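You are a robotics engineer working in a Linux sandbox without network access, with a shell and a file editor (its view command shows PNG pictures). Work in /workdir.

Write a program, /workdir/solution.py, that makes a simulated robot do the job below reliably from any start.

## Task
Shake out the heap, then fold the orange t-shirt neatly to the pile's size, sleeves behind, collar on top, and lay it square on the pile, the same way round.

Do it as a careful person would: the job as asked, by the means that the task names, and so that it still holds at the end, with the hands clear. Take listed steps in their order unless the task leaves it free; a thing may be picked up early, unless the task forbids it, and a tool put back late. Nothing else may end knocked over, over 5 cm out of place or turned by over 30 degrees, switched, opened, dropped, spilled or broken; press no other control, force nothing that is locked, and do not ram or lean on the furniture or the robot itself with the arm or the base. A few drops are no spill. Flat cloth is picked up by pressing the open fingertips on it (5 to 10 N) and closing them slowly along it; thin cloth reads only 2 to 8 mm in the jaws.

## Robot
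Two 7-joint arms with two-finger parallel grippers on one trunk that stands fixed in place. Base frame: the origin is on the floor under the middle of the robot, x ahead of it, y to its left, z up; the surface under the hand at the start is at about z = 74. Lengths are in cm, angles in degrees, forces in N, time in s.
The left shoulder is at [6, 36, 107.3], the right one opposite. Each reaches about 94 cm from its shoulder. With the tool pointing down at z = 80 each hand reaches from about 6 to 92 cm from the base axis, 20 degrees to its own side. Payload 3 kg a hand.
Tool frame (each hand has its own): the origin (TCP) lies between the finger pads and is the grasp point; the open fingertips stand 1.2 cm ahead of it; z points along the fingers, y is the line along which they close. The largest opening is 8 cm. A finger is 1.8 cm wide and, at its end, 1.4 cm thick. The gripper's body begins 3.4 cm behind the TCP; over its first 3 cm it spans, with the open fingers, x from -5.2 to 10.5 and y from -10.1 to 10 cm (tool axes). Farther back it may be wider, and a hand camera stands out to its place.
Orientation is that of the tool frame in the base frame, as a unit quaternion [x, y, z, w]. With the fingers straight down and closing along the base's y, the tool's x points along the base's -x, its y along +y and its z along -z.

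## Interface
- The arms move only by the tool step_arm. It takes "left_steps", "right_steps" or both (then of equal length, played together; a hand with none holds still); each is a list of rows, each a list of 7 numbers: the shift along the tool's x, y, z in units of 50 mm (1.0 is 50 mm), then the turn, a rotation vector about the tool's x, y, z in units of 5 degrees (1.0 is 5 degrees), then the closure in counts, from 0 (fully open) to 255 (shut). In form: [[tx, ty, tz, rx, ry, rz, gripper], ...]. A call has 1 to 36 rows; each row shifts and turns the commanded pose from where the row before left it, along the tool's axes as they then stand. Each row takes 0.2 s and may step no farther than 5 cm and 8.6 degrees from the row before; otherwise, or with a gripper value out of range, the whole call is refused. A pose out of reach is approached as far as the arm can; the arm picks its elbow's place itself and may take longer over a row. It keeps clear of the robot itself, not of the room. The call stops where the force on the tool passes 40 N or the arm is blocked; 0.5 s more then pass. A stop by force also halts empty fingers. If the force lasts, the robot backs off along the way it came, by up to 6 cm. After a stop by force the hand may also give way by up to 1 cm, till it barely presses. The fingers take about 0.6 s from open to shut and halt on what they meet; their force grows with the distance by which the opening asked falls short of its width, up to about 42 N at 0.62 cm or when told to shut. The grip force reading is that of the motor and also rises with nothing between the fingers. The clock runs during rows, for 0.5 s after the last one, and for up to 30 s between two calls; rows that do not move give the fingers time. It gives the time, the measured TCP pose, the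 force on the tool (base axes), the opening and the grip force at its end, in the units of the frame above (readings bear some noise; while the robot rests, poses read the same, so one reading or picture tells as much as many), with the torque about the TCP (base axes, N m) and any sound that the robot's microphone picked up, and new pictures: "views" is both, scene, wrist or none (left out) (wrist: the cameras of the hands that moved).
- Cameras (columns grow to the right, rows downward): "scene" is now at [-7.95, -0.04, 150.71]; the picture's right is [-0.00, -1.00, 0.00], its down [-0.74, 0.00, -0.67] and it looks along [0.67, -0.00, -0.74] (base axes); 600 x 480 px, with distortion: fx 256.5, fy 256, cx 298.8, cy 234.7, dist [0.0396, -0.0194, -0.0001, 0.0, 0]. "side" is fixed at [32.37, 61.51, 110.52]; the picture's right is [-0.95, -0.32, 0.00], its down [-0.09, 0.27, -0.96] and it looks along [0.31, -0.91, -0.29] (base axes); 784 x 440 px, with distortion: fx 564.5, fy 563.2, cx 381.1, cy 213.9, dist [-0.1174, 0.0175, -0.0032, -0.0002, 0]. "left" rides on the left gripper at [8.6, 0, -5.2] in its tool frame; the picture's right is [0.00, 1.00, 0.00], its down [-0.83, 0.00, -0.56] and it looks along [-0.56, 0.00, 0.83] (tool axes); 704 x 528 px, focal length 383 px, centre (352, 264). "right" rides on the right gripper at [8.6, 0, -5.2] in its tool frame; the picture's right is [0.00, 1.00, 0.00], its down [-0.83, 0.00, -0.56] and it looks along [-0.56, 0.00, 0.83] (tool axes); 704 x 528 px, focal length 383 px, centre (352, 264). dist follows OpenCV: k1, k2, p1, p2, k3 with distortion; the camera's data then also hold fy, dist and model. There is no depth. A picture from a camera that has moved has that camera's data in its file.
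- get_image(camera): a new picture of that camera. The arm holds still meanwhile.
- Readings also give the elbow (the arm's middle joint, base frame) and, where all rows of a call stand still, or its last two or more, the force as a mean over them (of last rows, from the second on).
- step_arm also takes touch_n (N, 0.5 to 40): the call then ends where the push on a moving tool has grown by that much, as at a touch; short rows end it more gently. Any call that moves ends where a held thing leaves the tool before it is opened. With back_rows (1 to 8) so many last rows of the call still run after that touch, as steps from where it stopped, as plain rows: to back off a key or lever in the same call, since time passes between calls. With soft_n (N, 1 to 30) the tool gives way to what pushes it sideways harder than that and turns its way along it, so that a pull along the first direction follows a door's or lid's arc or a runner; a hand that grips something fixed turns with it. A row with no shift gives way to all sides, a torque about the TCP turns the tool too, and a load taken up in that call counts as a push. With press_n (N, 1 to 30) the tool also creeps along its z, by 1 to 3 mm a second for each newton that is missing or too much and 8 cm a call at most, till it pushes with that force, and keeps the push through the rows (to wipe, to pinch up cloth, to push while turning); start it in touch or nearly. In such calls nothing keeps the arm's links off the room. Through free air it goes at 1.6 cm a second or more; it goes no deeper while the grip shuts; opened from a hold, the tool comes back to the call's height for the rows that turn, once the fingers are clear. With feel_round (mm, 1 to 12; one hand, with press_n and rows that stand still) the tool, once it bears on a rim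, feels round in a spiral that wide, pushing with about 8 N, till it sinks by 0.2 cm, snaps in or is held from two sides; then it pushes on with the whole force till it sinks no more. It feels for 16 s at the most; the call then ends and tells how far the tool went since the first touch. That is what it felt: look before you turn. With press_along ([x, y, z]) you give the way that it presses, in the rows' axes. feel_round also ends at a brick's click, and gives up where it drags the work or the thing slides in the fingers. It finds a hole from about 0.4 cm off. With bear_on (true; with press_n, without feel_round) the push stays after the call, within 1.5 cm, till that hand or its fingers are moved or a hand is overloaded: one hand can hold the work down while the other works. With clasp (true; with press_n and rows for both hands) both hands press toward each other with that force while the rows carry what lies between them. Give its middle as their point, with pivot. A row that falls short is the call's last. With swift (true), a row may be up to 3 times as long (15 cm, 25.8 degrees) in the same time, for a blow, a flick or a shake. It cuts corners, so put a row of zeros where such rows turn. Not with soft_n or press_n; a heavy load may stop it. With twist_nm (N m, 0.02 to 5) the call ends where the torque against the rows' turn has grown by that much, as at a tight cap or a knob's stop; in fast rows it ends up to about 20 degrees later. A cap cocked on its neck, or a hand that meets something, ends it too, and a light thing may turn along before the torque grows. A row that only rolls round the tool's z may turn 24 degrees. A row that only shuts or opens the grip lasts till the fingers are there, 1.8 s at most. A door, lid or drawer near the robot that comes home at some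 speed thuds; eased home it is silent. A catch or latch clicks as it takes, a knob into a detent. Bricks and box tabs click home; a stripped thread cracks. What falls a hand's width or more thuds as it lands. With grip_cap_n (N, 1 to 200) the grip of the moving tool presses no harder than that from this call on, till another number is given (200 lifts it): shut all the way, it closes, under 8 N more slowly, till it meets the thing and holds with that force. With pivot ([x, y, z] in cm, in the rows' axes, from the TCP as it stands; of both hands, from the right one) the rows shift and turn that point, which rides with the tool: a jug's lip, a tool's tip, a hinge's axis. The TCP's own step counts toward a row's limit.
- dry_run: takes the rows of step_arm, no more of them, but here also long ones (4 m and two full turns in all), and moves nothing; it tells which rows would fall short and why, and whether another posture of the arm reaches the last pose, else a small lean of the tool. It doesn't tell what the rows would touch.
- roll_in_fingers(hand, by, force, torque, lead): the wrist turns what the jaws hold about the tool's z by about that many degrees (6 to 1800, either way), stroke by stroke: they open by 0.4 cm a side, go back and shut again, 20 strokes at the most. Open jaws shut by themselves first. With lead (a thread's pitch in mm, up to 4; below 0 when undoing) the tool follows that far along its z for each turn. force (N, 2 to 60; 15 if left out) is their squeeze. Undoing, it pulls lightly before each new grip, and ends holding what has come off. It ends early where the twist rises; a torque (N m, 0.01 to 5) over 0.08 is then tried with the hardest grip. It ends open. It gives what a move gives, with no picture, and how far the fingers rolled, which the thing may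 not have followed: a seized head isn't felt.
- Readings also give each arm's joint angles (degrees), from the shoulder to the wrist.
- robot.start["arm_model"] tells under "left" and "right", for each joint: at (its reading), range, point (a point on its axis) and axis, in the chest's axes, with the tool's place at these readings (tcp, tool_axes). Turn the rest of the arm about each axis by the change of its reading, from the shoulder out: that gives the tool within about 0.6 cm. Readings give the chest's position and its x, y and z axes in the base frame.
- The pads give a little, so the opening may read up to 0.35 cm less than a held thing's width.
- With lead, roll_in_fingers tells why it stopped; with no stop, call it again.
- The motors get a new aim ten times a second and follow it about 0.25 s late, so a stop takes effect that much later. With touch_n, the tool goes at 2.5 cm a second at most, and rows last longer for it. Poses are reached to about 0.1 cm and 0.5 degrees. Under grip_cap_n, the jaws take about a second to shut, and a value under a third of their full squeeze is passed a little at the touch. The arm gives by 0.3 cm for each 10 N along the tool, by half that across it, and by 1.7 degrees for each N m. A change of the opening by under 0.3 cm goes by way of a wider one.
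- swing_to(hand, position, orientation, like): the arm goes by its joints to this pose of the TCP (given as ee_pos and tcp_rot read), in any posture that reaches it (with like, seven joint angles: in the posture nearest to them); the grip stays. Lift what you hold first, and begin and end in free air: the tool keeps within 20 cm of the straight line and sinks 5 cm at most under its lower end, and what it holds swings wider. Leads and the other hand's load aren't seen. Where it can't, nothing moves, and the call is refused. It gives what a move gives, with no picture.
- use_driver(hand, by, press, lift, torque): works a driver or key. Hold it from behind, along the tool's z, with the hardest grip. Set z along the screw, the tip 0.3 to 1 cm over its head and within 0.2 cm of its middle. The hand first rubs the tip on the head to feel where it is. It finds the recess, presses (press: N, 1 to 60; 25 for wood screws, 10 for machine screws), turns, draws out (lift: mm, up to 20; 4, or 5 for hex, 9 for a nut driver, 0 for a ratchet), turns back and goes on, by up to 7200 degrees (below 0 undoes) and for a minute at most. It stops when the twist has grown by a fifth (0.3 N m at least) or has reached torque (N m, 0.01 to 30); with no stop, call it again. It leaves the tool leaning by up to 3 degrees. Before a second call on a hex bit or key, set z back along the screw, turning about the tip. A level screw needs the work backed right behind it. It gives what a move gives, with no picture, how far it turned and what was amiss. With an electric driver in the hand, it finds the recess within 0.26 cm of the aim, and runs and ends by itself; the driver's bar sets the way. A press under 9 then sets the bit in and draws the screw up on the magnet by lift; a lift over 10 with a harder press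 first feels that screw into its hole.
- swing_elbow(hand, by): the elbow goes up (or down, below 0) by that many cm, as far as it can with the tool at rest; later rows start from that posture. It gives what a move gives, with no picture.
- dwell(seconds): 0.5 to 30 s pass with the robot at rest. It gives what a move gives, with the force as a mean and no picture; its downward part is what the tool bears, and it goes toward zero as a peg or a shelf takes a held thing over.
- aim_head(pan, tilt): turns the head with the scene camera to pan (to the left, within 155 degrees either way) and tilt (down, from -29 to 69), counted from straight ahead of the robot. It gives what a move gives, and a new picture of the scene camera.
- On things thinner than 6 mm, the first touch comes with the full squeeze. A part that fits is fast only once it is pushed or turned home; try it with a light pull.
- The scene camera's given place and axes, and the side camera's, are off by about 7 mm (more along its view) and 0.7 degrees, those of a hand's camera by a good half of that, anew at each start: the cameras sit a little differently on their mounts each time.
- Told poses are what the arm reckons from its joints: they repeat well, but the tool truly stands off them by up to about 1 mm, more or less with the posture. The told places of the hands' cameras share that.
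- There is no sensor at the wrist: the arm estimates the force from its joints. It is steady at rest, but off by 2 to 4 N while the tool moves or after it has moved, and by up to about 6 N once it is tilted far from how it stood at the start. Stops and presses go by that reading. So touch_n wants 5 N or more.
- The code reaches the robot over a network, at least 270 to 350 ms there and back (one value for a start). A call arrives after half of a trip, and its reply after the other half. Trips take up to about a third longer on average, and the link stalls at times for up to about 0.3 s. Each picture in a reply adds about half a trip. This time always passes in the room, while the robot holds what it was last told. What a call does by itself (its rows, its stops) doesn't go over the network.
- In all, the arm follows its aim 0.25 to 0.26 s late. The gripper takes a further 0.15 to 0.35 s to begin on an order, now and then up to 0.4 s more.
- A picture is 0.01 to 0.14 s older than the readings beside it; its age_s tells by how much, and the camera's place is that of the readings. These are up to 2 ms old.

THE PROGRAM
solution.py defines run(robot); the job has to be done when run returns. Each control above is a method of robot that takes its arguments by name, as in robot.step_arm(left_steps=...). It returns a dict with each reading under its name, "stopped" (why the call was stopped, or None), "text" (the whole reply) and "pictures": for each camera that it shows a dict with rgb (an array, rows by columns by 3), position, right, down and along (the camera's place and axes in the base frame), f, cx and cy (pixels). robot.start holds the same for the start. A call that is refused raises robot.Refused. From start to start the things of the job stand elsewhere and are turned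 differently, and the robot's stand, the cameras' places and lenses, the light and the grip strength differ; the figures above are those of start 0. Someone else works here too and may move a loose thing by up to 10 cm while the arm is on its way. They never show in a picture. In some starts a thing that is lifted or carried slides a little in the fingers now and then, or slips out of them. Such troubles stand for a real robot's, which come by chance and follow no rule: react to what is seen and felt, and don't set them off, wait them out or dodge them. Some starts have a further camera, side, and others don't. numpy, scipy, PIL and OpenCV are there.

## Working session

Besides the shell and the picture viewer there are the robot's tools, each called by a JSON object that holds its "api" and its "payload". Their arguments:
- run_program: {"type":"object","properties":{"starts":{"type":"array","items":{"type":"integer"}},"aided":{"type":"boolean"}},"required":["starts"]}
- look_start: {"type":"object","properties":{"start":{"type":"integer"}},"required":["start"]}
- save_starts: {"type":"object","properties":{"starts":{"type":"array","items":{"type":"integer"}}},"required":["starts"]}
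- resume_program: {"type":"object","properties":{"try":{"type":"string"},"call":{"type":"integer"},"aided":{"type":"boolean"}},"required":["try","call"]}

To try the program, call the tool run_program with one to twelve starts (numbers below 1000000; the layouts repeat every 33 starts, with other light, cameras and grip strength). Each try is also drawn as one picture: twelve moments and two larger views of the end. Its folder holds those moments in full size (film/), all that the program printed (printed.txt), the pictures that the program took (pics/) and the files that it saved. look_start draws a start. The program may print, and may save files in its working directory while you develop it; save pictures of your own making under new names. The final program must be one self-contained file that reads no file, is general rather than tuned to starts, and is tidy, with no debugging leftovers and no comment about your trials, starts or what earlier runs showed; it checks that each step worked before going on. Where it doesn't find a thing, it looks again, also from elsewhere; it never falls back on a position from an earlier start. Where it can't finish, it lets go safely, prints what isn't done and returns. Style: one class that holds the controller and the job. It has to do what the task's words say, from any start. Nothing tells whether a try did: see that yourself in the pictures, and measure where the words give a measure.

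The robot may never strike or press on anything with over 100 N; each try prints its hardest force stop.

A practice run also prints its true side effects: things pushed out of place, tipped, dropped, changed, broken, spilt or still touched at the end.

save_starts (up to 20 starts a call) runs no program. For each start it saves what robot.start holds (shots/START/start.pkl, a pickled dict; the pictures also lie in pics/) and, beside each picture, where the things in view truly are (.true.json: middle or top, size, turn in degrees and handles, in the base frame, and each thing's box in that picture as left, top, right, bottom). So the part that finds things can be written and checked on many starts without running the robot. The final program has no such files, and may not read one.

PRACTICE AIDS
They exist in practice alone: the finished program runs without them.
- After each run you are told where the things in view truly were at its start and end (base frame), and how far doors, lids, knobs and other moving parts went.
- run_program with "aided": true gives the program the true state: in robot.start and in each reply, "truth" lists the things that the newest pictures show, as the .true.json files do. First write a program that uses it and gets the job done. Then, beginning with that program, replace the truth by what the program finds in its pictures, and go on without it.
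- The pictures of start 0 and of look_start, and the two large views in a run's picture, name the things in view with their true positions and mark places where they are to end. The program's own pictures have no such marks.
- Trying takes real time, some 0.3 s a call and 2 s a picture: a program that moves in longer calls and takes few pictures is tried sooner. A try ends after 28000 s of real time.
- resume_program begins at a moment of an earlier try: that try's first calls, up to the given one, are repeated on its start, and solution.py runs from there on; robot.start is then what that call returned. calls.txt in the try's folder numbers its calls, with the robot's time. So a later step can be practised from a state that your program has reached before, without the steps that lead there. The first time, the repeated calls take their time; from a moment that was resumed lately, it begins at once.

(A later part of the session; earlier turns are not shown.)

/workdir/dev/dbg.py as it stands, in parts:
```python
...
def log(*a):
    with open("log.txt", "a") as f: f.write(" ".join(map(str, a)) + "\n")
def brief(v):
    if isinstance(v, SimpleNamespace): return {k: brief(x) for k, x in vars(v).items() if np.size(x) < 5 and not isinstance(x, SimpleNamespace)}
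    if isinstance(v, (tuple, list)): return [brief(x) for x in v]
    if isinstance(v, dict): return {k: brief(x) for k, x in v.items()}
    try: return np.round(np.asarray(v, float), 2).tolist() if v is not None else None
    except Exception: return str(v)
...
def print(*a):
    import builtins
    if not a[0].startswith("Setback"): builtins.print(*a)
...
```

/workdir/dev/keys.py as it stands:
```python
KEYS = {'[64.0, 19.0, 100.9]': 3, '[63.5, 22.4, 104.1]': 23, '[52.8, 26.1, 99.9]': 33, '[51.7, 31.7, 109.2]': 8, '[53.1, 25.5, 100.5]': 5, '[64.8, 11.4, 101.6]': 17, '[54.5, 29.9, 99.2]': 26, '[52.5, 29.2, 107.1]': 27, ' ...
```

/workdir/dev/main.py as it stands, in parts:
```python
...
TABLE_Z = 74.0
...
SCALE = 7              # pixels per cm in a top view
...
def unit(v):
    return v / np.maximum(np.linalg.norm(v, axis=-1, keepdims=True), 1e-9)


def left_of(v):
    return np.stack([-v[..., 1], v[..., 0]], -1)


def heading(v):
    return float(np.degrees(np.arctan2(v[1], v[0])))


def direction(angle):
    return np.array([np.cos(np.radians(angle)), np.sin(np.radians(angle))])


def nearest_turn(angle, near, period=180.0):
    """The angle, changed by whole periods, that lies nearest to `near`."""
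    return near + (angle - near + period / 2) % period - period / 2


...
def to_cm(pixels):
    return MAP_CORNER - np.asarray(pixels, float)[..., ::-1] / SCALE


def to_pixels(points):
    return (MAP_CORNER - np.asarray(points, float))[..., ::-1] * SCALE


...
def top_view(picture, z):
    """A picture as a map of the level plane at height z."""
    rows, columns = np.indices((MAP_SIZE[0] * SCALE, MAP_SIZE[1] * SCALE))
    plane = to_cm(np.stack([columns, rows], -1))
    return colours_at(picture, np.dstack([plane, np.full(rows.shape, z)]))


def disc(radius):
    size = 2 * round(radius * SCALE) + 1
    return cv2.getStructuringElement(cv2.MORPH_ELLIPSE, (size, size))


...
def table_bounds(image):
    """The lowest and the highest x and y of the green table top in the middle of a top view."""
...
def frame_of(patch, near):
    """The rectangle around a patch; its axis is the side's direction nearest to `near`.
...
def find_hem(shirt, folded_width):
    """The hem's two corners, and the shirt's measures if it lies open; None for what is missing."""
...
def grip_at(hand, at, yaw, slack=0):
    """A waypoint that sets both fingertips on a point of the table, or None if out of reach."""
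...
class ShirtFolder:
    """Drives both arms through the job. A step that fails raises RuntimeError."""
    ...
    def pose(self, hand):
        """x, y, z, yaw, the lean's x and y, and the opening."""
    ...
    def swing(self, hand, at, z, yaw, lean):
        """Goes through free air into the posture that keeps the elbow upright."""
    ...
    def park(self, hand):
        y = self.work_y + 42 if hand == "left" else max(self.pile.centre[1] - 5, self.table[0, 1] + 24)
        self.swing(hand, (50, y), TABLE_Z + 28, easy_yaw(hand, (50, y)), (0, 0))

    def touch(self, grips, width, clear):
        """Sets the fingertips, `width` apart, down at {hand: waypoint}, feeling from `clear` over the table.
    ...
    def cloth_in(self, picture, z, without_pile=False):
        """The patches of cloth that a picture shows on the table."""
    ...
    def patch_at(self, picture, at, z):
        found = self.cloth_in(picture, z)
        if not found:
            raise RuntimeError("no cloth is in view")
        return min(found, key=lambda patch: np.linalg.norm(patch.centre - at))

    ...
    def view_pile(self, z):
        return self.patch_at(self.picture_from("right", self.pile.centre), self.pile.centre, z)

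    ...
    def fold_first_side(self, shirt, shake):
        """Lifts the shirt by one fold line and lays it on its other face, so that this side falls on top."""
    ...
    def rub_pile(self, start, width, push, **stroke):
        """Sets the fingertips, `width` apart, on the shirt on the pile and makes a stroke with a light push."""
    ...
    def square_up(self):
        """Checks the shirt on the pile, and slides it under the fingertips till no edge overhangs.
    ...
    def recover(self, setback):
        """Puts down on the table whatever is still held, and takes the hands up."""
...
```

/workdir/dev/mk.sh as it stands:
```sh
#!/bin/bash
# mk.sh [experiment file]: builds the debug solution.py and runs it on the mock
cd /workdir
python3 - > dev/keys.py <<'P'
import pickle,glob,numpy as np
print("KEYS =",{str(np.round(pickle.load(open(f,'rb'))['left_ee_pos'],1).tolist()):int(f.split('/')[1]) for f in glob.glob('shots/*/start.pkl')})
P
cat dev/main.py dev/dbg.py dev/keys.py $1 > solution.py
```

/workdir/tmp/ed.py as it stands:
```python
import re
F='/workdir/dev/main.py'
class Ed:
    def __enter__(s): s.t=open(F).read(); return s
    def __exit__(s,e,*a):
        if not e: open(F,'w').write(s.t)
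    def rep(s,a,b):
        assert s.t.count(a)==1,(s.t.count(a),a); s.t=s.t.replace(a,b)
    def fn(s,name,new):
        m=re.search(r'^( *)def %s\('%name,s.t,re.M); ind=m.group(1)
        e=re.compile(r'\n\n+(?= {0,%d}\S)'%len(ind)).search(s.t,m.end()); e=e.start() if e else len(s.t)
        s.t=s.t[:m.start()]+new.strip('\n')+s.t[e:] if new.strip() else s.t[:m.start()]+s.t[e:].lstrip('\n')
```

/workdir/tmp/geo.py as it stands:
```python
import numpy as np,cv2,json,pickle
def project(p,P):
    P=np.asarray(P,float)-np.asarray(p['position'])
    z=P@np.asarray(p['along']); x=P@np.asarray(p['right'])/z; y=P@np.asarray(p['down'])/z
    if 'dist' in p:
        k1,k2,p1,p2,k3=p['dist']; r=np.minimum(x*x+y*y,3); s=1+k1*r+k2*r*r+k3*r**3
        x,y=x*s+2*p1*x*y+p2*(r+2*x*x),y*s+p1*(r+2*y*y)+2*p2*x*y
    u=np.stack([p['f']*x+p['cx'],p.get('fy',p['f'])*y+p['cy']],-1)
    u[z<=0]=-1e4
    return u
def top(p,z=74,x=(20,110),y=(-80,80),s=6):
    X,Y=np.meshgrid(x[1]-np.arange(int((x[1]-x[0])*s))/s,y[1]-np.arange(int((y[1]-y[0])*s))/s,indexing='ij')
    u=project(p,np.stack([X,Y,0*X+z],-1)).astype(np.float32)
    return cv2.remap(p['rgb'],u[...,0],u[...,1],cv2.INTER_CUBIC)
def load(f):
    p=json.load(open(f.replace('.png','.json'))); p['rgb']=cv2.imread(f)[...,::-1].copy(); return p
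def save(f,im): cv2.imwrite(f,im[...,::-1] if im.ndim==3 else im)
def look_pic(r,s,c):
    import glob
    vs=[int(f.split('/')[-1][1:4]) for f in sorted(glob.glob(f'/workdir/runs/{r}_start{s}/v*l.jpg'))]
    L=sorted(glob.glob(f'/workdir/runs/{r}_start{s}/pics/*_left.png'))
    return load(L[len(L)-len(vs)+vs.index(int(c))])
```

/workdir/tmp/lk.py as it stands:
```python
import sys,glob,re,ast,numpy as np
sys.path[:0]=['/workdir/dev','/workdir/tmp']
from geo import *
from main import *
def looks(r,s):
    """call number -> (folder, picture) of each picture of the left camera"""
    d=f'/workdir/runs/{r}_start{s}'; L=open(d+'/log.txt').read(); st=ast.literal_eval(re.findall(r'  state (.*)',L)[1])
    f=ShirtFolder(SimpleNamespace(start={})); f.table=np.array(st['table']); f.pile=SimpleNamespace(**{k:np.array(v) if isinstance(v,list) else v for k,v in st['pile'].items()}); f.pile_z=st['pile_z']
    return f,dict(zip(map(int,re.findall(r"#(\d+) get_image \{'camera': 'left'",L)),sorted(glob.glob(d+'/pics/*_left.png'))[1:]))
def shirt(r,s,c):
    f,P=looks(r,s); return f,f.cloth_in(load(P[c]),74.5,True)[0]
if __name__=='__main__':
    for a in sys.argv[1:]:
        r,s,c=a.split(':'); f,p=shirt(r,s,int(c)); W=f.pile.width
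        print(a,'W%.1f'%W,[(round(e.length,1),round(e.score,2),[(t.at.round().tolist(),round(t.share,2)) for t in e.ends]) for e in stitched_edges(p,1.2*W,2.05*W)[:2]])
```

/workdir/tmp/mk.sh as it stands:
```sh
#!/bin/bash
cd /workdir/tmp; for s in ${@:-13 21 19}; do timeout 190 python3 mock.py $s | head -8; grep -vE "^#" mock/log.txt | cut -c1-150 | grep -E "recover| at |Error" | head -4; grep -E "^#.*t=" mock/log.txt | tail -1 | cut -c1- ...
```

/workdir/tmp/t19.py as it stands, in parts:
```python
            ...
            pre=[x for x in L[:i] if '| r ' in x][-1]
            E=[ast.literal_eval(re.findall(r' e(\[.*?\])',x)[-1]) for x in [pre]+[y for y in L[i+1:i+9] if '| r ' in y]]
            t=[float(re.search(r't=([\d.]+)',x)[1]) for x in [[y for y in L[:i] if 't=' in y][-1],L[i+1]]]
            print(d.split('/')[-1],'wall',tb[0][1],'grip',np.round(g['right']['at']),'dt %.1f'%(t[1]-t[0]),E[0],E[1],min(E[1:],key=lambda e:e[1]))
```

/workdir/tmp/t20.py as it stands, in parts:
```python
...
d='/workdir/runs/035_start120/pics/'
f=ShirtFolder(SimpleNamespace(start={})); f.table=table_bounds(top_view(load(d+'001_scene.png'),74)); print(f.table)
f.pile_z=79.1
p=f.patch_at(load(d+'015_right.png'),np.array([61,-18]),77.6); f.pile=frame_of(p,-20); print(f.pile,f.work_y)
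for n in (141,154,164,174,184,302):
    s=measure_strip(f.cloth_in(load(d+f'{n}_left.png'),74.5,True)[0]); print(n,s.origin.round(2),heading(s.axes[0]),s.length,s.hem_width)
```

View /workdir/tmp/m.png

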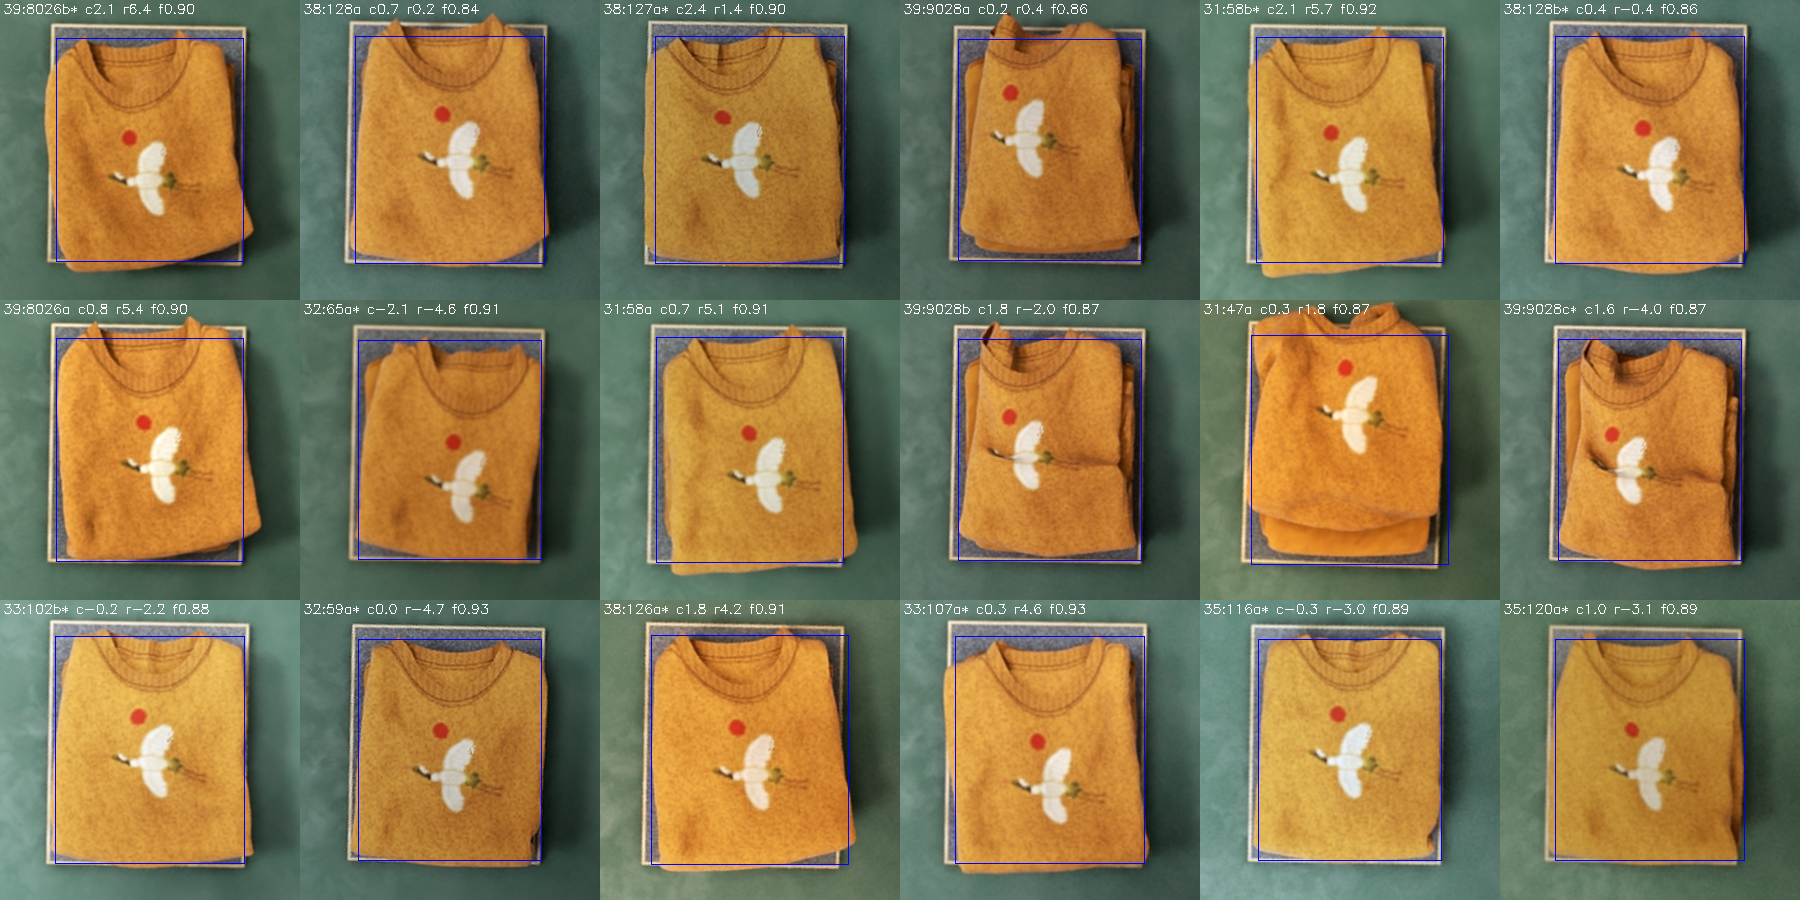

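```bash
cd /workdir/tmp; cat > t25.py <<'P'
from lk import *
import pickle
R=pickle.load(open('fin.pkl','rb')); O=[]
def creases(shirt,m=1.5,t=.13):
    red,green,_=cv2.split(np.log(cv2.GaussianBlur(shirt.image.astype(np.float32),(0,0),1.3)+10))
    tint=red-green-np.median((red-green)[shirt.mask>0])
    plain=cv2.erode(shirt.mask,disc(m))&cv2.erode(((tint>-0.08)&(tint<0.3)).astype(np.uint8),disc(0.7))
    return plain&(cv2.morphologyEx(red,cv2.MORPH_BLACKHAT,disc(0.7))>t)
for name,B,f in R:
    F=frame_of(f,heading(B.axis)); c=creases(f); P=to_cm(np.argwhere(c)[:,::-1])
    k=np.linalg.norm(P-(F.centre+F.length/2*F.axis),axis=1)>9
    O.append((name,k.sum()/49,B,f,c))
O.sort(key=lambda o:-o[1]); print(*['%s %.1f'%o[:2] for o in O[:24]],np.median([o[1] for o in O]),sep=' | ')
T=[]
for o in O[:18]:
    B,f,c=o[-3:]; n=260;S=9; g=(np.indices((n,n)).transpose(1,2,0)-n/2)/S; px=to_pixels(B.centre-g@np.array([B.axis,left_of(B.axis)])).astype(np.float32)
    im=f.image.copy(); im[c>0]=(0,0,255); t=cv2.remap(im,px[...,0],px[...,1],cv2.INTER_LINEAR)
    cv2.putText(t,'%s %.1f'%o[:2],(3,13),0,.45,(255,255,255),1); T.append(t)
cv2.imwrite('m.png',np.vstack([np.hstack(T[i:i+6]) for i in range(0,18,6)])[...,::-1])
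P
python3 t25.py
```

```text
31:53c 7.2 | 31:53d* 7.0 | 31:53b 5.4 | 39:9028c* 4.4 | 31:53a 3.5 | 31:42a 3.0 | 31:43a* 2.4 | 31:42b* 2.3 | 39:9028b 1.7 | 38:124a* 1.6 | 31:47b* 1.6 | 38:131a* 1.3 | 39:8026a 1.1 | 32:83a* 1.0 | 35:123a* 0.9 | 38:125a* 0.8 | 32:85a* 0.8 | 35:112a* 0.5 | 38:130a* 0.5 | 33:104a* 0.4 | 31:60b* 0.4 | 33:99a* 0.3 | 31:60a 0.3 | 35:120a* 0.3 | 0.0
```

View /workdir/tmp/m.png

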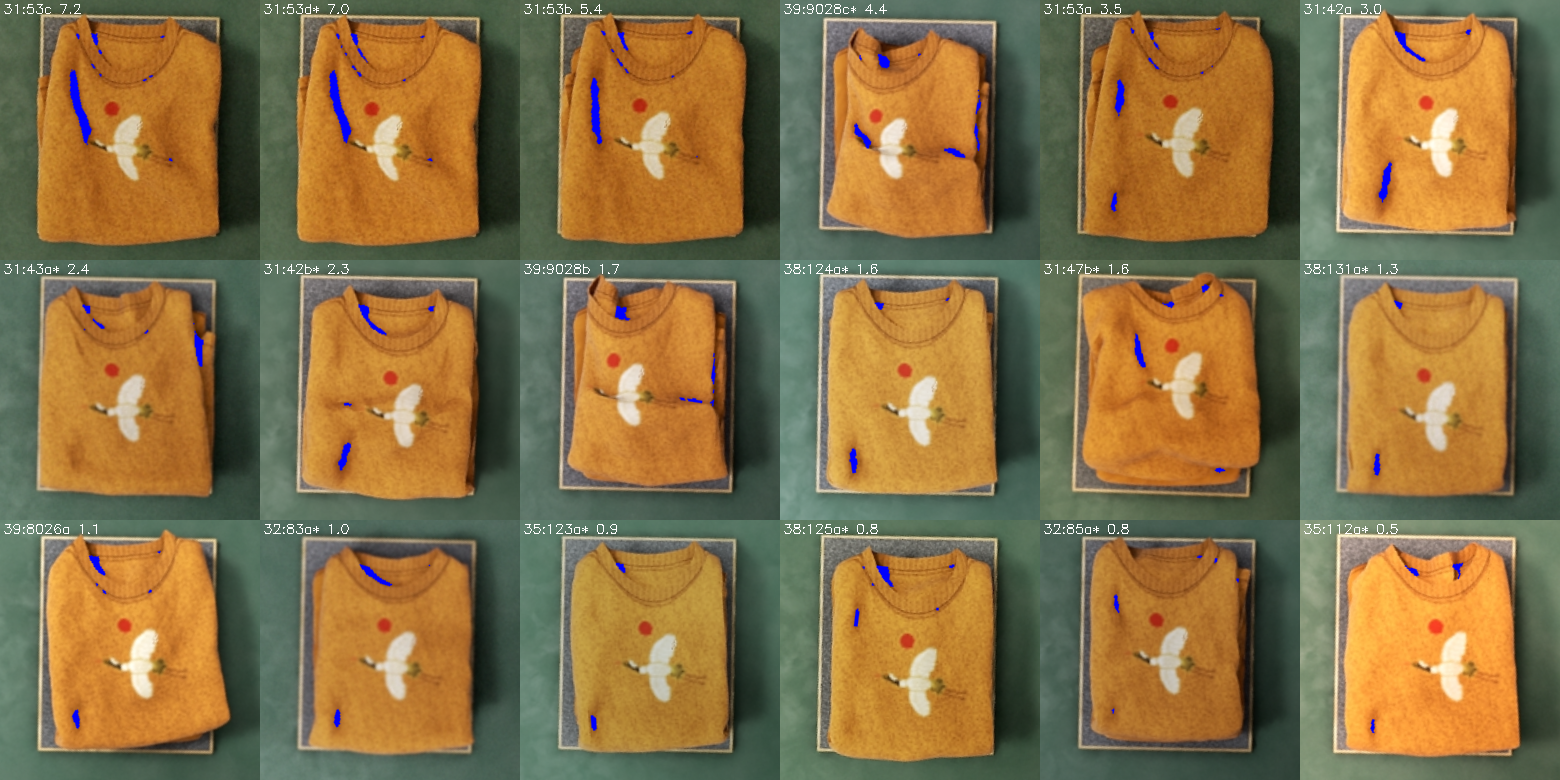

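```bash
cd /workdir/tmp; head -141 ../runs/039_start8026/calls.txt | awk '{printf "%s:%s(%.1f)%s",$1,substr($4,1,2),$2-p,($4=="get_image"?"\n":" "); p=$2}'; ls ../runs/039_start8026/pics/*left.png ../runs/039_start8026/film | xargs -n1 basename | tr '\n' ' '; python3 - <<'P'
from lk import *
T=[]
for f in sorted(glob.glob('/workdir/runs/039_start8026/pics/*_left.png'))[3:]:
    t=top(load(f),74.5,(25,95),(-35,45),4); cv2.putText(t,f.split('/')[-1][:3],(3,14),0,.5,(255,255,255),1); T.append(t)
while len(T)%5:T.append(T[0]*0)
save('m.png',np.vstack([np.hstack(T[i:i+5]) for i in range(0,len(T),5)]))
P
grep -h "arm was blocked;" ../runs/0[23]*/log.txt | grep "^#" | cut -c1-220
```

```text
1:ge(0.2)
2:sw(3.3) 3:sw(2.9) 4:ge(0.3)
5:sw(2.9) 6:ge(0.3)
7:st(2.9) 8:st(4.6) 9:st(1.0) 10:st(1.8) 11:sw(2.2) 12:ge(0.3)
13:sw(4.0) 14:sw(3.0) 15:ge(0.3)
16:sw(3.0) 17:ge(0.3)
18:sw(1.4) 19:ge(0.3)
20:st(3.5) 21:st(4.2) 22:st(3.8) 23:st(1.6) 24:st(3.6) 25:st(3.4) 26:st(5.4) 27:st(4.1) 28:st(1.6) 29:sw(2.3) 30:ge(0.4)
31:st(4.3) 32:st(2.4) 33:st(2.8) 34:st(7.5) 35:st(1.6) 36:st(2.6) 37:st(3.6) 38:st(6.0) 39:st(1.0) 40:st(2.6) 41:st(5.3) 42:st(4.6) 43:sw(2.8) 44:st(1.8) 45:sw(3.4) 46:ge(0.3)
47:st(4.1) 48:st(2.3) 49:st(2.8) 50:st(7.8) 51:st(1.6) 52:st(1.8) 53:st(4.2) 54:st(2.5) 55:st(1.0) 56:st(2.6) 57:st(6.2) 58:st(9.6) 59:sw(3.4) 60:st(1.6) 61:sw(3.3) 62:ge(0.3)
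63:st(4.2) 64:st(2.4) 65:st(3.0) 66:st(7.6) 67:st(1.6) 68:st(2.1) 69:st(3.9) 70:st(2.2) 71:st(1.0) 72:st(2.8) 73:st(5.0) 74:st(5.0) 75:sw(5.1) 76:st(3.8) 77:st(2.4) 78:st(3.2) 79:st(2.0) 80:st(2.6) 81:st(3.2) 82:sw(3.7) 83:st(3.2) 84:st(2.2) 85:st(3.2) 86:sw(3.6) 87:ge(0.3)
88:st(4.9) 89:st(1.9) 90:st(0.9) 91:st(3.8) 92:st(1.7) 93:st(4.4) 94:sw(3.3) 95:st(1.8) 96:sw(2.8) 97:ge(0.2)
98:st(4.9) 99:st(2.7) 100:st(2.8) 101:st(9.6) 102:st(1.6) 103:st(3.0) 104:st(7.2) 105:st(2.4) 106:st(1.6) 107:st(3.6) 108:st(2.6) 109:st(1.6) 110:st(4.6) 111:st(5.0) 112:st(4.9) 113:sw(3.1) 114:st(1.7) 115:sw(3.2) 116:ge(0.3)
117:st(3.1) 118:st(2.3) 119:st(3.1) 120:st(3.4) 121:st(1.6) 122:st(3.4) 123:st(2.7) 124:st(5.6) 125:st(5.4) 126:sw(2.3) 127:st(2.3) 128:sw(3.6) 129:ge(0.3)
130:st(3.9) 131:st(2.4) 132:st(3.0) 133:st(7.2) 134:st(1.6) 135:st(2.4) 136:st(4.4) 137:st(4.5) 138:sw(2.0) 139:st(1.9) 140:sw(2.9) 141:ge(0.3)
000_left.png 019_left.png 022_left.png 024_left.png 040_left.png 063_left.png 084_left.png 115_left.png 127_left.png 149_left.png 164_left.png 178_left.png 190_left.png film: 00_0s.png 01_18s.png 02_46s.png 03_73s.png 04_100s.png 05_139s.png 06_181s.png 07_232s.png 08_292s.png 09_373s.png 10_466s.png 11_560s.png #94 [1030s t=262.8] let_go | l [83.5, 29.0, 77.0] F[0, -2, 1] g2.06/0 e[37, 28, 113] | r [83.2, -0.2, 82.4] F[2, 0, 0] g2.06/0 e[35, -20, 107] STOP row 11 (right hand): the arm was blocked; the commanded pose is now t
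#109 [1168s t=300.5] let_go | l [82.3, 33.8, 76.6] F[3, 0, 1] g1.98/0 e[37, 29, 114] | r [82.7, 3.8, 82.3] F[-1, 2, -4] g1.98/0 e[34, -20, 105] STOP row 11 (right hand): the arm was blocked; the commanded pose is now t
#149 [1763s t=446.7] let_go | l [82.6, 31.9, 76.9] F[-2, -1, 1] g1.97/0 e[37, 29, 114] | r [82.5, 2.9, 82.4] F[1, 1, 1] g2.03/0 e[34, -20, 106] STOP row 11 (right hand): the arm was blocked; the commanded pose is now t
#95 [1086s t=275.8] let_go | l [82.4, 34.4, 77.2] F[0, -1, 2] g2.04/0 e[37, 29, 114] | r [82.1, 7.1, 84.4] F[3, -1, -2] g2.04/0 e[34, -21, 98] STOP row 13 (right hand): the arm was blocked; the commanded pose is now t
#168 [1926s t=494.2] let_go | l [80.5, 36.8, 76.9] F[1, 1, 0] g2.01/0 e[37, 30, 115] | r [80.4, 7.9, 81.7] F[-1, -1, 2] g1.98/0 e[33, -19, 105] STOP row 10 (right hand): the arm was blocked; the commanded pose is now t
#69 [710s t=178.7] lay_down | l [83.4, 33.8, 118.6] F[2, 0, 2] g0.35/20 e[30, 34, 129] | r [83.2, 4.4, 118.3] F[0, 1, 0] g0.27/19 e[31, -25, 125] STOP row 9 (left hand): the arm was blocked; the commanded pose is now the
#171 [2196s t=520.2] lay_on_pile | r [64.4, -24.7, 83.5] F[-1, 1, -1] g0.8/35 e[28, -43, 130] STOP row 16 (right hand): the arm was blocked; the commanded pose is now t
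#26 [32s t=59.3] lay_on_pile | r [63.2, -25.0, 83.1] F[-2, 1, -2] g8.02/0 e[28, -42, 131] STOP row 2 (right hand): the arm was blocked; the commanded pose is now th
```

View /workdir/tmp/m.png

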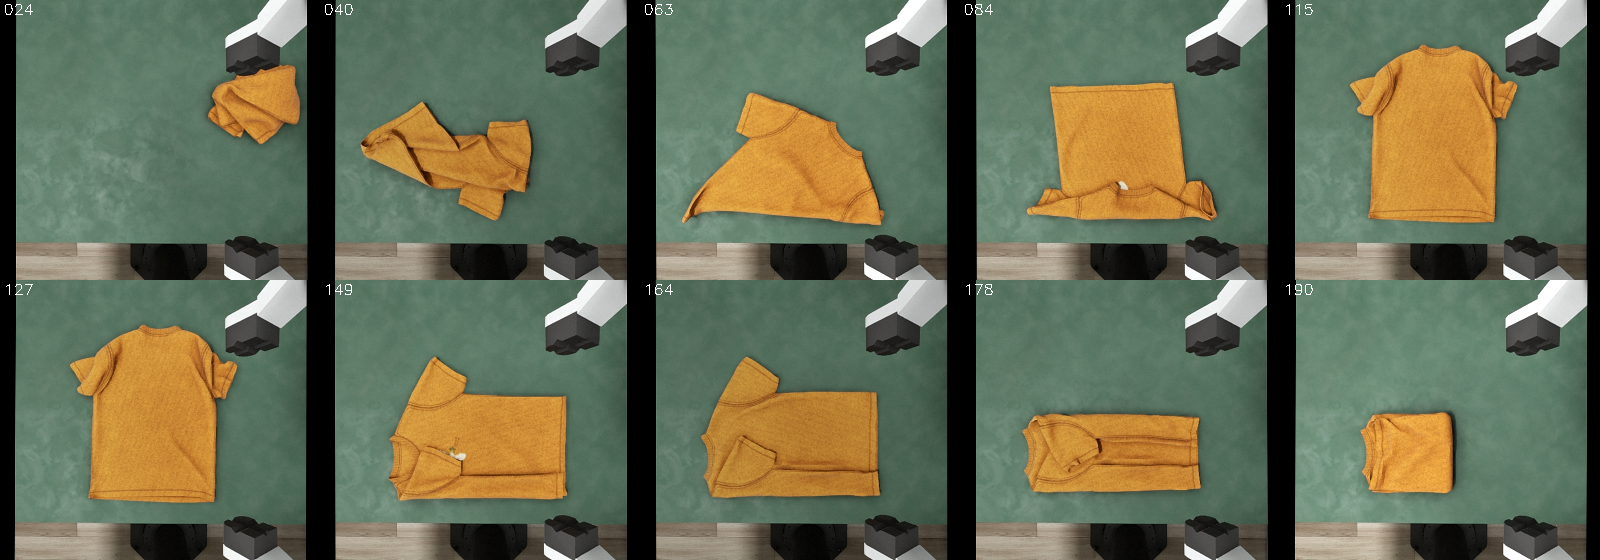

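```bash
cd /workdir/tmp; cat > t26.py <<'P'
from lk import *
d='/workdir/runs/039_start8026/pics/'
f=ShirtFolder(SimpleNamespace(start={})); f.table=table_bounds(top_view(load(d+'001_scene.png'),74)); print(f.table)
f.pile_z=79.1
p=f.patch_at(load(d+'015_right.png'),np.array([68,-48]),77.6); f.pile=frame_of(p,20); print(f.pile.centre,f.work_y)
class E(Exception):pass
def pinch(g,**k): print({h:{a:np.round(b,2).tolist() for a,b in v.items()} for h,v in g.items()}); raise E
f.pinch=pinch
for n in (115,127):
    hem,flat=find_hem(f.cloth_in(load(d+f'{n}_left.png'),74.5,True)[0],f.pile.width)
    try:f.fold_first_side(flat,False)
    except E:pass
for d in sorted(glob.glob('/workdir/runs/038_start*')):
    L=open(d+'/log.txt').read().split('\n')
    for i,l in enumerate(L):
        if '> pinch' in l and '0.245' in l:
            g=ast.literal_eval(l[l.index('['):l.rindex('] {')+1])[0]
            t=[float(re.search(r't=([\d.]+)',x)[1]) for x in L[i+1:i+3]]
            print(d[-3:],g['left']['at'],g['left']['lean'],g['right']['at'],g['right']['yaw'],g['right']['lean'],'dt %.1f'%(t[1]-t[0]),*re.findall(r' e(\[.*?\])',L[i+1]+L[i+2])); break
P
python3 t26.py
```

```text
[[ 34.42857143 -83.85744905]
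 [113.70721598  42.42857143]]
[ 68.37134758 -48.77488944] 6
{'left': {'at': [79.67, -3.24], 'yaw': -181.95, 'lean': [31.98, -1.09]}, 'right': {'at': [41.88, -1.96], 'yaw': -1.95, 'lean': [-8.0, 0.27]}}
{'left': {'at': [79.55, -3.2], 'yaw': -181.87, 'lean': [31.98, -1.05]}, 'right': {'at': [41.88, -1.97], 'yaw': -1.87, 'lean': [-8.0, 0.26]}}
103 [73.53, 13.04] [7.97, -0.73] [36.25, 16.48] -5.27 [-7.97, 0.73] dt 1.8 [30, 30, 128] [19, -24, 135] [33, 26, 122] [24, -17, 127]
124 [74.58, -0.06] [7.98, -0.53] [37.91, 2.38] -3.81 [-7.98, 0.53] dt 1.9 [31, 24, 125] [15, -30, 138] [33, 20, 116] [24, -24, 132]
125 [78.37, 5.33] [8.0, -0.09] [39.84, 5.76] -0.63 [-8.0, 0.09] dt 2.4 [33, 27, 123] [17, -28, 137] [35, 23, 115] [25, -22, 130]
126 [75.31, 7.23] [8.0, 0.04] [38.98, 7.06] 0.26 [-8.0, -0.04] dt 1.7 [32, 28, 126] [17, -28, 137] [34, 24, 119] [24, -22, 130]
127 [77.62, -0.01] [16.0, 0.03] [39.7, -0.07] 0.09 [-8.0, -0.01] dt 1.9 [32, 24, 123] [15, -30, 138] [34, 20, 115] [24, -25, 132]
128 [79.32, -3.24] [32.0, -0.26] [42.29, -2.94] -0.47 [-8.0, 0.07] dt 2.7 [32, 22, 122] [16, -31, 138] [33, 19, 113] [25, -27, 132]
129 [76.65, 3.26] [8.0, 0.28] [39.49, 1.98] 1.98 [-8.0, -0.28] dt 2.5 [32, 26, 124] [16, -30, 138] [34, 22, 116] [24, -24, 132]
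130 [77.4, 10.25] [7.99, -0.3] [39.02, 11.69] -2.16 [-7.99, 0.3] dt 1.8 [32, 29, 125] [19, -26, 136] [35, 25, 118] [24, -19, 129]
131 [77.45, 9.81] [7.99, 0.36] [39.36, 8.11] 2.57 [-7.99, -0.36] dt 2.5 [32, 29, 125] [18, -27, 136] [35, 25, 118] [24, -21, 130]
138 [78.89, 12.16] [7.99, -0.33] [40.74, 13.71] -2.33 [-7.99, 0.33] dt 1.8 [33, 30, 124] [20, -24, 135] [35, 26, 117] [25, -18, 127]
141 [74.23, 5.72] [7.98, -0.63] [37.75, 8.6] -4.52 [-7.98, 0.63] dt 2.4 [31, 28, 127] [17, -27, 137] [34, 24, 119] [24, -21, 130]
153 [72.75, 17.99] [8.0, 0.26] [37.57, 16.84] 1.87 [-8.0, -0.26] dt 1.8 [29, 31, 130] [19, -23, 134] [33, 27, 124] [24, -16, 127]
```

```bash
cd /workdir; cat > dev/x8.py <<'P'
def experiment(robot, no):
    global LIMIT; LIMIT = 3000
    f = ShirtFolder(robot)
    f.table = np.array([[34.4,-83.9],[113.7,42.4]]); f.pile = SimpleNamespace(centre=np.array([68.37,-48.77]),width=18.9,length=22.5,axis=np.array([1.,0])); f.near_x=42.4; f.pile_z=79.1
    move=f.move
    def mv(*legs,**o):
        if "touch_n" not in o: move(*legs,**o); log("   J",f.readings["left_joint angles"],f.readings["right_joint angles"])
    f.move=mv; rng=np.random.default_rng(no+5)
    for k in range(10):
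        f.park("right"); f.swing("left", np.array([57,5])-4.2*direction(90), TABLE_Z+44, -90, 34*direction(90))
        top,hem=np.array([[79.67,-3.24],[41.88,-1.96]])+rng.normal(size=(2,2))*(0.03 if k<3 else 0.8)
        line=heading(top-hem); g={"left": grip_at("left", top, line - 180, 30), "right": grip_at("right", hem, line, 30)}
        log("CASE",brief(g))
        try:
            f.touch(g,4,4.5); move({"left":dict(by=(-10,10,12)),"right":dict(by=(0,-10,12))})
        except RuntimeError as e: log("ERR",robot.text); f.recover(e)
P
bash dev/mk.sh dev/x8.py
```

```text
(no output)
```

{"api": "run_program", "payload": {"starts": [8026,29], "aided": true}}

```text
start 8026: the program ran to its end; ended at 151 s after 51 calls; force stops 0; side effects: none; picture: runs/040_start8026/film.png
truly, at the start (base frame, cm): orange painting t-shirt middle [70.6, -18.7, 76.2], its own corners (two of the hem, then the upper outer ends) [[65.4, -20.7, 74.3], [71.1, -18.2, 74.2], [73.5, -25.1, 74.1], [67.0, -6.9, 74.2]], the middle of its top edge [75.4, -15.5, 74.2], 22% lying open; folded orange t-shirt middle [68.1, -48.8, 78.1], turned -61.0 degrees; folded orange t-shirt middle [68.7, -48.4, 76.0], turned -63.0 degrees; shirt pile board middle [68.3, -48.2, 74.5], turned -62.0 degrees
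truly, at the end (base frame, cm): orange painting t-shirt middle [70.6, -18.7, 76.2], its own corners (two of the hem, then the upper outer ends) [[65.4, -20.7, 74.3], [71.1, -18.2, 74.2], [73.5, -25.1, 74.1], [67.0, -6.9, 74.2]], the middle of its top edge [75.4, -15.5, 74.2], 22% lying open

start 29: the program ran to its end; ended at 163 s after 50 calls; force stops 0; side effects: none; picture: runs/040_start29/film.png
truly, at the start (base frame, cm): orange painting t-shirt middle [66.8, -9.0, 76.2], its own corners (two of the hem, then the upper outer ends) [[61.8, -11.4, 74.3], [67.2, -8.4, 74.2], [70.1, -15.2, 74.1], [62.3, 2.5, 74.2]], the middle of its top edge [71.3, -5.5, 74.2], 22% lying open; folded orange t-shirt middle [68.5, -48.6, 78.1], turned -84.0 degrees; folded orange t-shirt middle [69.7, -47.8, 76.0], turned -87.0 degrees; shirt pile board middle [68.9, -48.0, 74.5], turned -86.0 degrees
truly, at the end (base frame, cm): orange painting t-shirt middle [66.8, -9.0, 76.2], its own corners (two of the hem, then the upper outer ends) [[61.8, -11.4, 74.3], [67.2, -8.4, 74.2], [70.1, -15.2, 74.1], [62.3, 2.5, 74.2]], the middle of its top edge [71.3, -5.5, 74.2], 22% lying open
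```

```bash
cd /workdir; cp dev/main.py solution.py; python3 - <<'P'
import re
for s in (8026,29):
    for c in open(f'/workdir/runs/040_start{s}/log.txt').read().split('CASE ')[1:]:
        L=c.split('\n'); m=[l for l in L if '] mv' in l][:2]
        if len(m)<2: print(L[0][:200],'no reach'); continue
        t=[float(re.search(r't=([\d.]+)',x)[1]) for x in m]
        print(*re.findall(r"'(?:at|lean)': (\[.*?\])",L[0]),'dt %.1f'%(t[1]-t[0]),*re.findall(r' e(\[.*?\])',m[1]),m[1].split('STOP')[1:] or '')
        if 'ERR' in c: print('\n'.join(l[:200] for l in L[1:26] if re.search('J|angles|ee_pos|force:|NOTE|leant|stop',l)))
P
```

```text
[79.65, -3.25] [31.98, -1.11] [41.93, -1.94] [-8.0, 0.28] dt 2.0 [34, 20, 112] [26, -27, 132] 
[79.62, -3.24] [31.98, -1.09] [41.86, -1.96] [-8.0, 0.27] dt 2.1 [34, 19, 112] [26, -27, 132] 
[79.62, -3.23] [31.98, -1.12] [41.89, -1.91] [-8.0, 0.28] dt 2.1 [34, 20, 112] [26, -27, 132] 
[79.92, -2.83] [31.93, -2.18] [40.69, -0.16] [-7.98, 0.54] dt 2.0 [34, 20, 112] [26, -26, 132] 
[78.14, -2.36] [24.0, 0.2] [41.62, -2.66] [-8.0, -0.07] dt 2.0 [34, 20, 114] [26, -27, 132] 
[79.14, -3.78] [31.97, -1.5] [42.18, -2.05] [-7.99, 0.37] dt 2.2 [34, 20, 112] [26, -27, 132] 
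[41.88, -2.67] [-7.99, 0.42] dt 4.2 [15, -39, 139] 
left_ee_pos: [57.06, 0.8, 118.05]
left_force: [2.0, 0.7, -1.5]
left_gripper_force: 0.2
left_joint angles: [60.5, 30.5, -25.8, 63.4, -15.1, 108.6, -57.0]
right_ee_pos: [50.07, -53.77, 102.02]
right_force: [-0.1, 1.4, -0.4]
right_gripper_force: 0.0
right_joint angles: [-22.9, -8.8, 1.0, 136.7, -0.1, 52.1, -44.9]
   J [60.5, 30.5, -25.8, 63.4, -15.1, 108.7, -57.0] [-22.9, -9.2, 1.0, 136.4, -0.1, 52.8, -44.9]
[80.29, -4.93] [30.14, -10.76] [41.61, -1.79] [-7.97, 0.65] dt 1.8 [34, 20, 111] [26, -27, 132] 
[78.48, -2.45] [23.98, -0.85] [42.02, -1.15] [-7.99, 0.28] dt 2.8 [34, 21, 113] [26, -27, 131] 
[80.44, -4.02] [30.47, -9.77] [41.24, -2.12] [-7.99, 0.39] dt 2.4 [34, 20, 111] [26, -27, 132] 
[79.67, -3.28] [31.98, -1.13] [41.96, -1.95] [-8.0, 0.28] dt 2.8 [34, 20, 113] [26, -27, 132] 
[79.69, -3.25] [31.98, -1.1] [41.88, -1.95] [-8.0, 0.27] dt 2.2 [34, 19, 113] [26, -27, 132] 
[79.68, -3.26] [31.98, -1.11] [41.9, -1.95] [-8.0, 0.28] dt 2.9 [34, 20, 112] [26, -27, 132] 
[79.58, -3.82] [31.99, -0.87] [41.18, -2.77] [-8.0, 0.22] dt 2.8 [34, 19, 112] [25, -27, 132] 
[79.89, -3.52] [31.99, -0.73] [42.58, -2.67] [-8.0, 0.18] dt 2.3 [34, 20, 112] [26, -27, 132] 
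[80.25, -3.22] [31.95, -1.72] [41.42, -1.12] [-7.99, 0.43] dt 2.1 [34, 20, 112] [26, -27, 132] 
[79.79, -2.61] [31.99, -0.9] [42.75, -1.56] [-8.0, 0.23] dt 3.1 [34, 20, 113] [26, -27, 132] 
[79.28, -3.09] [24.0, -0.41] [42.68, -2.46] [-8.0, 0.14] dt 2.7 [34, 20, 112] [26, -27, 132] 
[80.11, -3.4] [31.99, -0.82] [41.49, -2.41] [-8.0, 0.2] dt 2.8 [34, 19, 112] [25, -27, 132] 
[78.81, -3.45] [24.0, 0.06] [42.18, -3.54] [-8.0, -0.02] dt 2.2 [34, 19, 112] [25, -28, 132] 
```

```bash
cd /workdir/tmp; cat > t27.py <<'P'
from lk import *
import json
for s in range(33):
    tb=table_bounds(top_view(load(f'/workdir/shots/{s}/pics/000_scene.png'),74)); py=[t for t in json.load(open(f'/workdir/shots/{s}/pics/000_scene.true.json'))['things'] if 'folded' in t['name']][0]['centre'][1]
    nx=max(tb[0,0]+8,40); o=[]
    for m in (6,12):
        wy=min(max(py+45,m),tb[1,1]-29); k=0
        while grip_at('left',np.array([nx+37.3+k*.9,wy-9.2-k*.45]),-180,30): k+=.25
        o.append((round(float(wy),1),k))
    if o[0][1]<7: print(s,tb.round().tolist(),round(nx,1),py,o)
P
python3 t27.py
```

```text
1 [[24.0, -64.0], [105.0, 64.0]] 40 -38.6 [(6.4, 4.0), (12.0, 6.5)]
7 [[34.0, -82.0], [112.0, 42.0]] 42.1 -48.9 [(6.0, 2.0), (12.0, 4.75)]
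13 [[29.0, -63.0], [109.0, 64.0]] 40 -36.0 [(9.0, 5.25), (12.0, 6.5)]
17 [[29.0, -74.0], [108.0, 53.0]] 40 -39.5 [(6.0, 4.0), (12.0, 6.5)]
18 [[26.0, -67.0], [106.0, 62.0]] 40 -36.2 [(8.8, 5.25), (12.0, 6.5)]
19 [[30.0, -90.0], [109.0, 36.0]] 40 -62.7 [(6.0, 4.0), (7.3, 4.5)]
20 [[25.0, -60.0], [104.0, 69.0]] 40 -33.4 [(11.6, 6.5), (12.0, 6.5)]
22 [[24.0, -60.0], [105.0, 69.0]] 40 -32.3 [(12.7, 6.75), (12.7, 6.75)]
23 [[24.0, -64.0], [102.0, 64.0]] 40 -35.9 [(9.1, 5.25), (12.0, 6.5)]
25 [[29.0, -63.0], [107.0, 64.0]] 40 -35.0 [(10.0, 5.75), (12.0, 6.5)]
28 [[24.0, -64.0], [103.0, 63.0]] 40 -35.9 [(9.1, 5.25), (12.0, 6.5)]
29 [[35.0, -76.0], [118.0, 54.0]] 43.4 -48.6 [(6.0, 1.0), (12.0, 3.5)]
30 [[25.0, -65.0], [106.0, 65.0]] 40 -34.0 [(11.0, 6.25), (12.0, 6.5)]
```

```bash
cd /workdir/tmp; python3 - <<'P'
from ed import Ed
with Ed() as e:
    e.rep('self.pile.centre[1] + 45, 6)','self.pile.centre[1] + 45, 12)')
    e.rep('''            if flat and flat.axes[0, 0] > 0.95:''','''            if seen and flat and flat.axes[0, 0] > 0.95:''')
    e.rep('''if hem and len(seen) > 1 and repeats < 3''','''if hem and (flat or len(seen) > 1) and repeats < 3''')
    e.rep('''def line_through(points, near):''','''def creases(shirt):
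    """The points, one for each pixel, where narrow shadows lie on a patch away from its edge and its print."""
    red, green, _ = cv2.split(np.log(cv2.GaussianBlur(shirt.image.astype(np.float32), (0, 0), 1.3) + 10))
    tint = red - green - np.median((red - green)[shirt.mask > 0])
    plain = cv2.erode(((tint > -0.08) & (tint < 0.3)).astype(np.uint8), disc(0.7))
    shadow = cv2.morphologyEx(red, cv2.MORPH_BLACKHAT, disc(0.7)) > 0.13
    return to_cm(np.argwhere(shadow & plain & cv2.erode(shirt.mask, disc(1.5)))[:, ::-1])


def untidiness(shirt, pile):
    """A folded shirt's worst fault in size, shape, turn, collar or smoothness; below 1 it is neat."""
    frame = frame_of(shirt, heading(pile.axis))
    along, across = ((shirt.outline - frame.centre) @ np.array([frame.axis, left_of(frame.axis)]).T).T
    collar_ends = [across[np.where(np.abs(across - side) < 3.2, along, 0).argmax()] for side in (-4.8, 4.8)]
    below_collar = np.linalg.norm(creases(shirt) - frame.centre - frame.length / 2 * frame.axis, axis=1) > 9
    return np.abs([(frame.length - pile.length) / 2, (frame.width - pile.width) / 2, (1 - frame.fill) / 0.125,
                   frame.axis @ left_of(pile.axis) / np.sin(np.radians(6)), np.mean(collar_ends) / 1.7,
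                   np.count_nonzero(below_collar) / SCALE ** 2 / 2.2]).max()


def line_through(points, near):''')
    e.fn('rub_pile','''    def rub_pile(self, start, width, push, twist=0, **stroke):
        """Sets the fingertips, `width` apart, on the shirt on the pile and makes a stroke with a light push."""
        yaw = nearest_turn(heading(self.pile.axis), 30)
        if self.pose("right")[2] > self.pile_z + 12:
            self.swing("right", start, self.pile_z + 16, yaw, (0, 0))
        self.touch({"right": dict(at=start, yaw=yaw, lean=(0, 0))}, width, clear=self.pile_z + 7 - TABLE_Z)
        with suppress(RuntimeError):
            self.move({"right": dict(stroke, by=(0, 0, -0.01), yaw=yaw + twist, rows=6)}, {"right": dict(rows=2)},
                      pace=0.4, press_n=push)
        self.move({"right": dict(z=self.pile_z + 10)})
''')
    e.fn('square_up','''    def square_up(self, tolerance):
        """Slides the shirt under the fingertips till it lies square on the pile, and checks that it is neat.

        Mapped at the shirt's height, the bare pile would look smaller than it is.
        """
        pile = self.pile
        axes, size = np.array([pile.axis, left_of(pile.axis)]), np.array([pile.length, pile.width])
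        for allowed in (1.3, 1.4, 1.5, 2.0):
            shirt = self.view_pile(self.pile_z + 1.5)
            low, high = np.percentile((shirt.outline - pile.centre) @ axes.T, [1, 99], axis=0)
            overhang = np.max(np.array([-low, high]) - size / 2)
            turn = heading(axes @ frame_of(shirt, heading(pile.axis)).axis)
            if not shirt.face_up or shirt.area < 0.9 * pile.area or overhang > 3.2:
                break
            if overhang < allowed and abs(turn) < 3.5 * allowed:
                if untidiness(shirt, pile) < tolerance:
                    return
                break
            way = -unit(low + high)
            end = pile.centre + (way * (6, 2.5)) @ axes
            self.rub_pile(end - (1.1 * way - 0.65 * (low + high)) @ axes, 8, 7, twist=-1.5 * turn, at=end)
        raise RuntimeError("the shirt does not lie neat and square on the pile")
''')
    e.rep('for _ in range(5):\n            try:\n                if not surveyed','for attempt in range(6):\n            try:\n                if not surveyed')
    e.rep('self.square_up()','self.square_up(tolerance=1 + 0.06 * attempt)')
P
cat > t28.py <<'P'
from lk import *
import pickle
R=pickle.load(open('fin.pkl','rb')); O=sorted([(untidiness(f,B),n) for n,B,f in R if n[-1]=='*'])[::-1]
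print(len(O),*['%s %.2f'%(n,u) for u,n in O[:24]],sep=' | ')
P
python3 t28.py; cat ../dev/x7.py | head -50; grep -c . ../dev/main.py
```

```text
70 | 31:53d* 3.19 | 39:9028c* 1.99 | 31:43a* 1.10 | 38:128b* 1.10 | 39:8026b* 1.07 | 33:109a* 1.05 | 31:42b* 1.03 | 33:102b* 0.96 | 31:58b* 0.95 | 39:20000c* 0.94 | 38:141a* 0.94 | 35:116a* 0.91 | 33:108a* 0.91 | 35:120a* 0.90 | 31:47b* 0.90 | 38:127a* 0.84 | 39:7004a* 0.84 | 33:110a* 0.84 | 35:118b* 0.82 | 31:60b* 0.82 | 33:105b* 0.82 | 35:122a* 0.81 | 35:114a* 0.78 | 38:129b* 0.78

FAULTS = {  # layout: (caller, a caller further up, which such call, hand, share of the rows)
    0: ("lay_on_pile", "lay_on_pile", 2, "right", 0.35), 1: ("shake", "shake_by_hem", 1, "left", 0.2),
    2: ("lift", "fold_first_side", 1, "right", 0.7), 3: ("fold_second_side", "fold_to", 1, "left", 0.35),
    4: ("fold_in_half", "fold_to", 1, "right", 0.45), 5: ("lay_on_pile", "lay_on_pile", 3, "right", 0.1),
    6: ("shake", "draw_out", 1, "left", 0.0), 7: ("lay_on_pile", "lay_on_pile", 1, "right", 0.7),
    8: ("shake", "shake_out", 2, "both", 0.0)}
def experiment(robot, no):
    real, count = robot.__getattr__("step_arm"), [0]
    def step_arm(**kw):
        st = [f.function for f in inspect.stack(0)[1:12] if f.function not in ("move", "wrapped", "pre")]
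        if no in FAULTS and st[0] == FAULTS[no][0] and FAULTS[no][1] in st:
            count[0] += 1
            if count[0] == FAULTS[no][2]:
                log("FAULT", FAULTS[no])
                for h in HANDS:
                    if FAULTS[no][3] in (h, "both"):
                        rows = kw[h + "_steps"]; k = int(len(rows) * FAULTS[no][4])
                        for r in rows[k:k + 3]: r[6] = 170
        return real(**kw)
    robot.step_arm = step_arm
    job = ShirtFolder(robot)
    if no == 9:
        pinch = job.pinch
        job.pinch = lambda *a, **k: pinch(*a, **{**k, "full": 9} if "full" in k else k)
    if no in (10, 11):
        find, lay, done = job.find_pile, job.lay_on_pile, []
        def off():
            find(); job.pile.centre = job.pile.centre + ((0, 7) if no == 10 else (-7, -4)); job.find_pile = find; log("FAULT pile")
        def lay_on_pile(p):
            if not done: job.find_pile = off; done.append(1)
            lay(p)
        job.lay_on_pile = lay_on_pile
    job.run()
801
```

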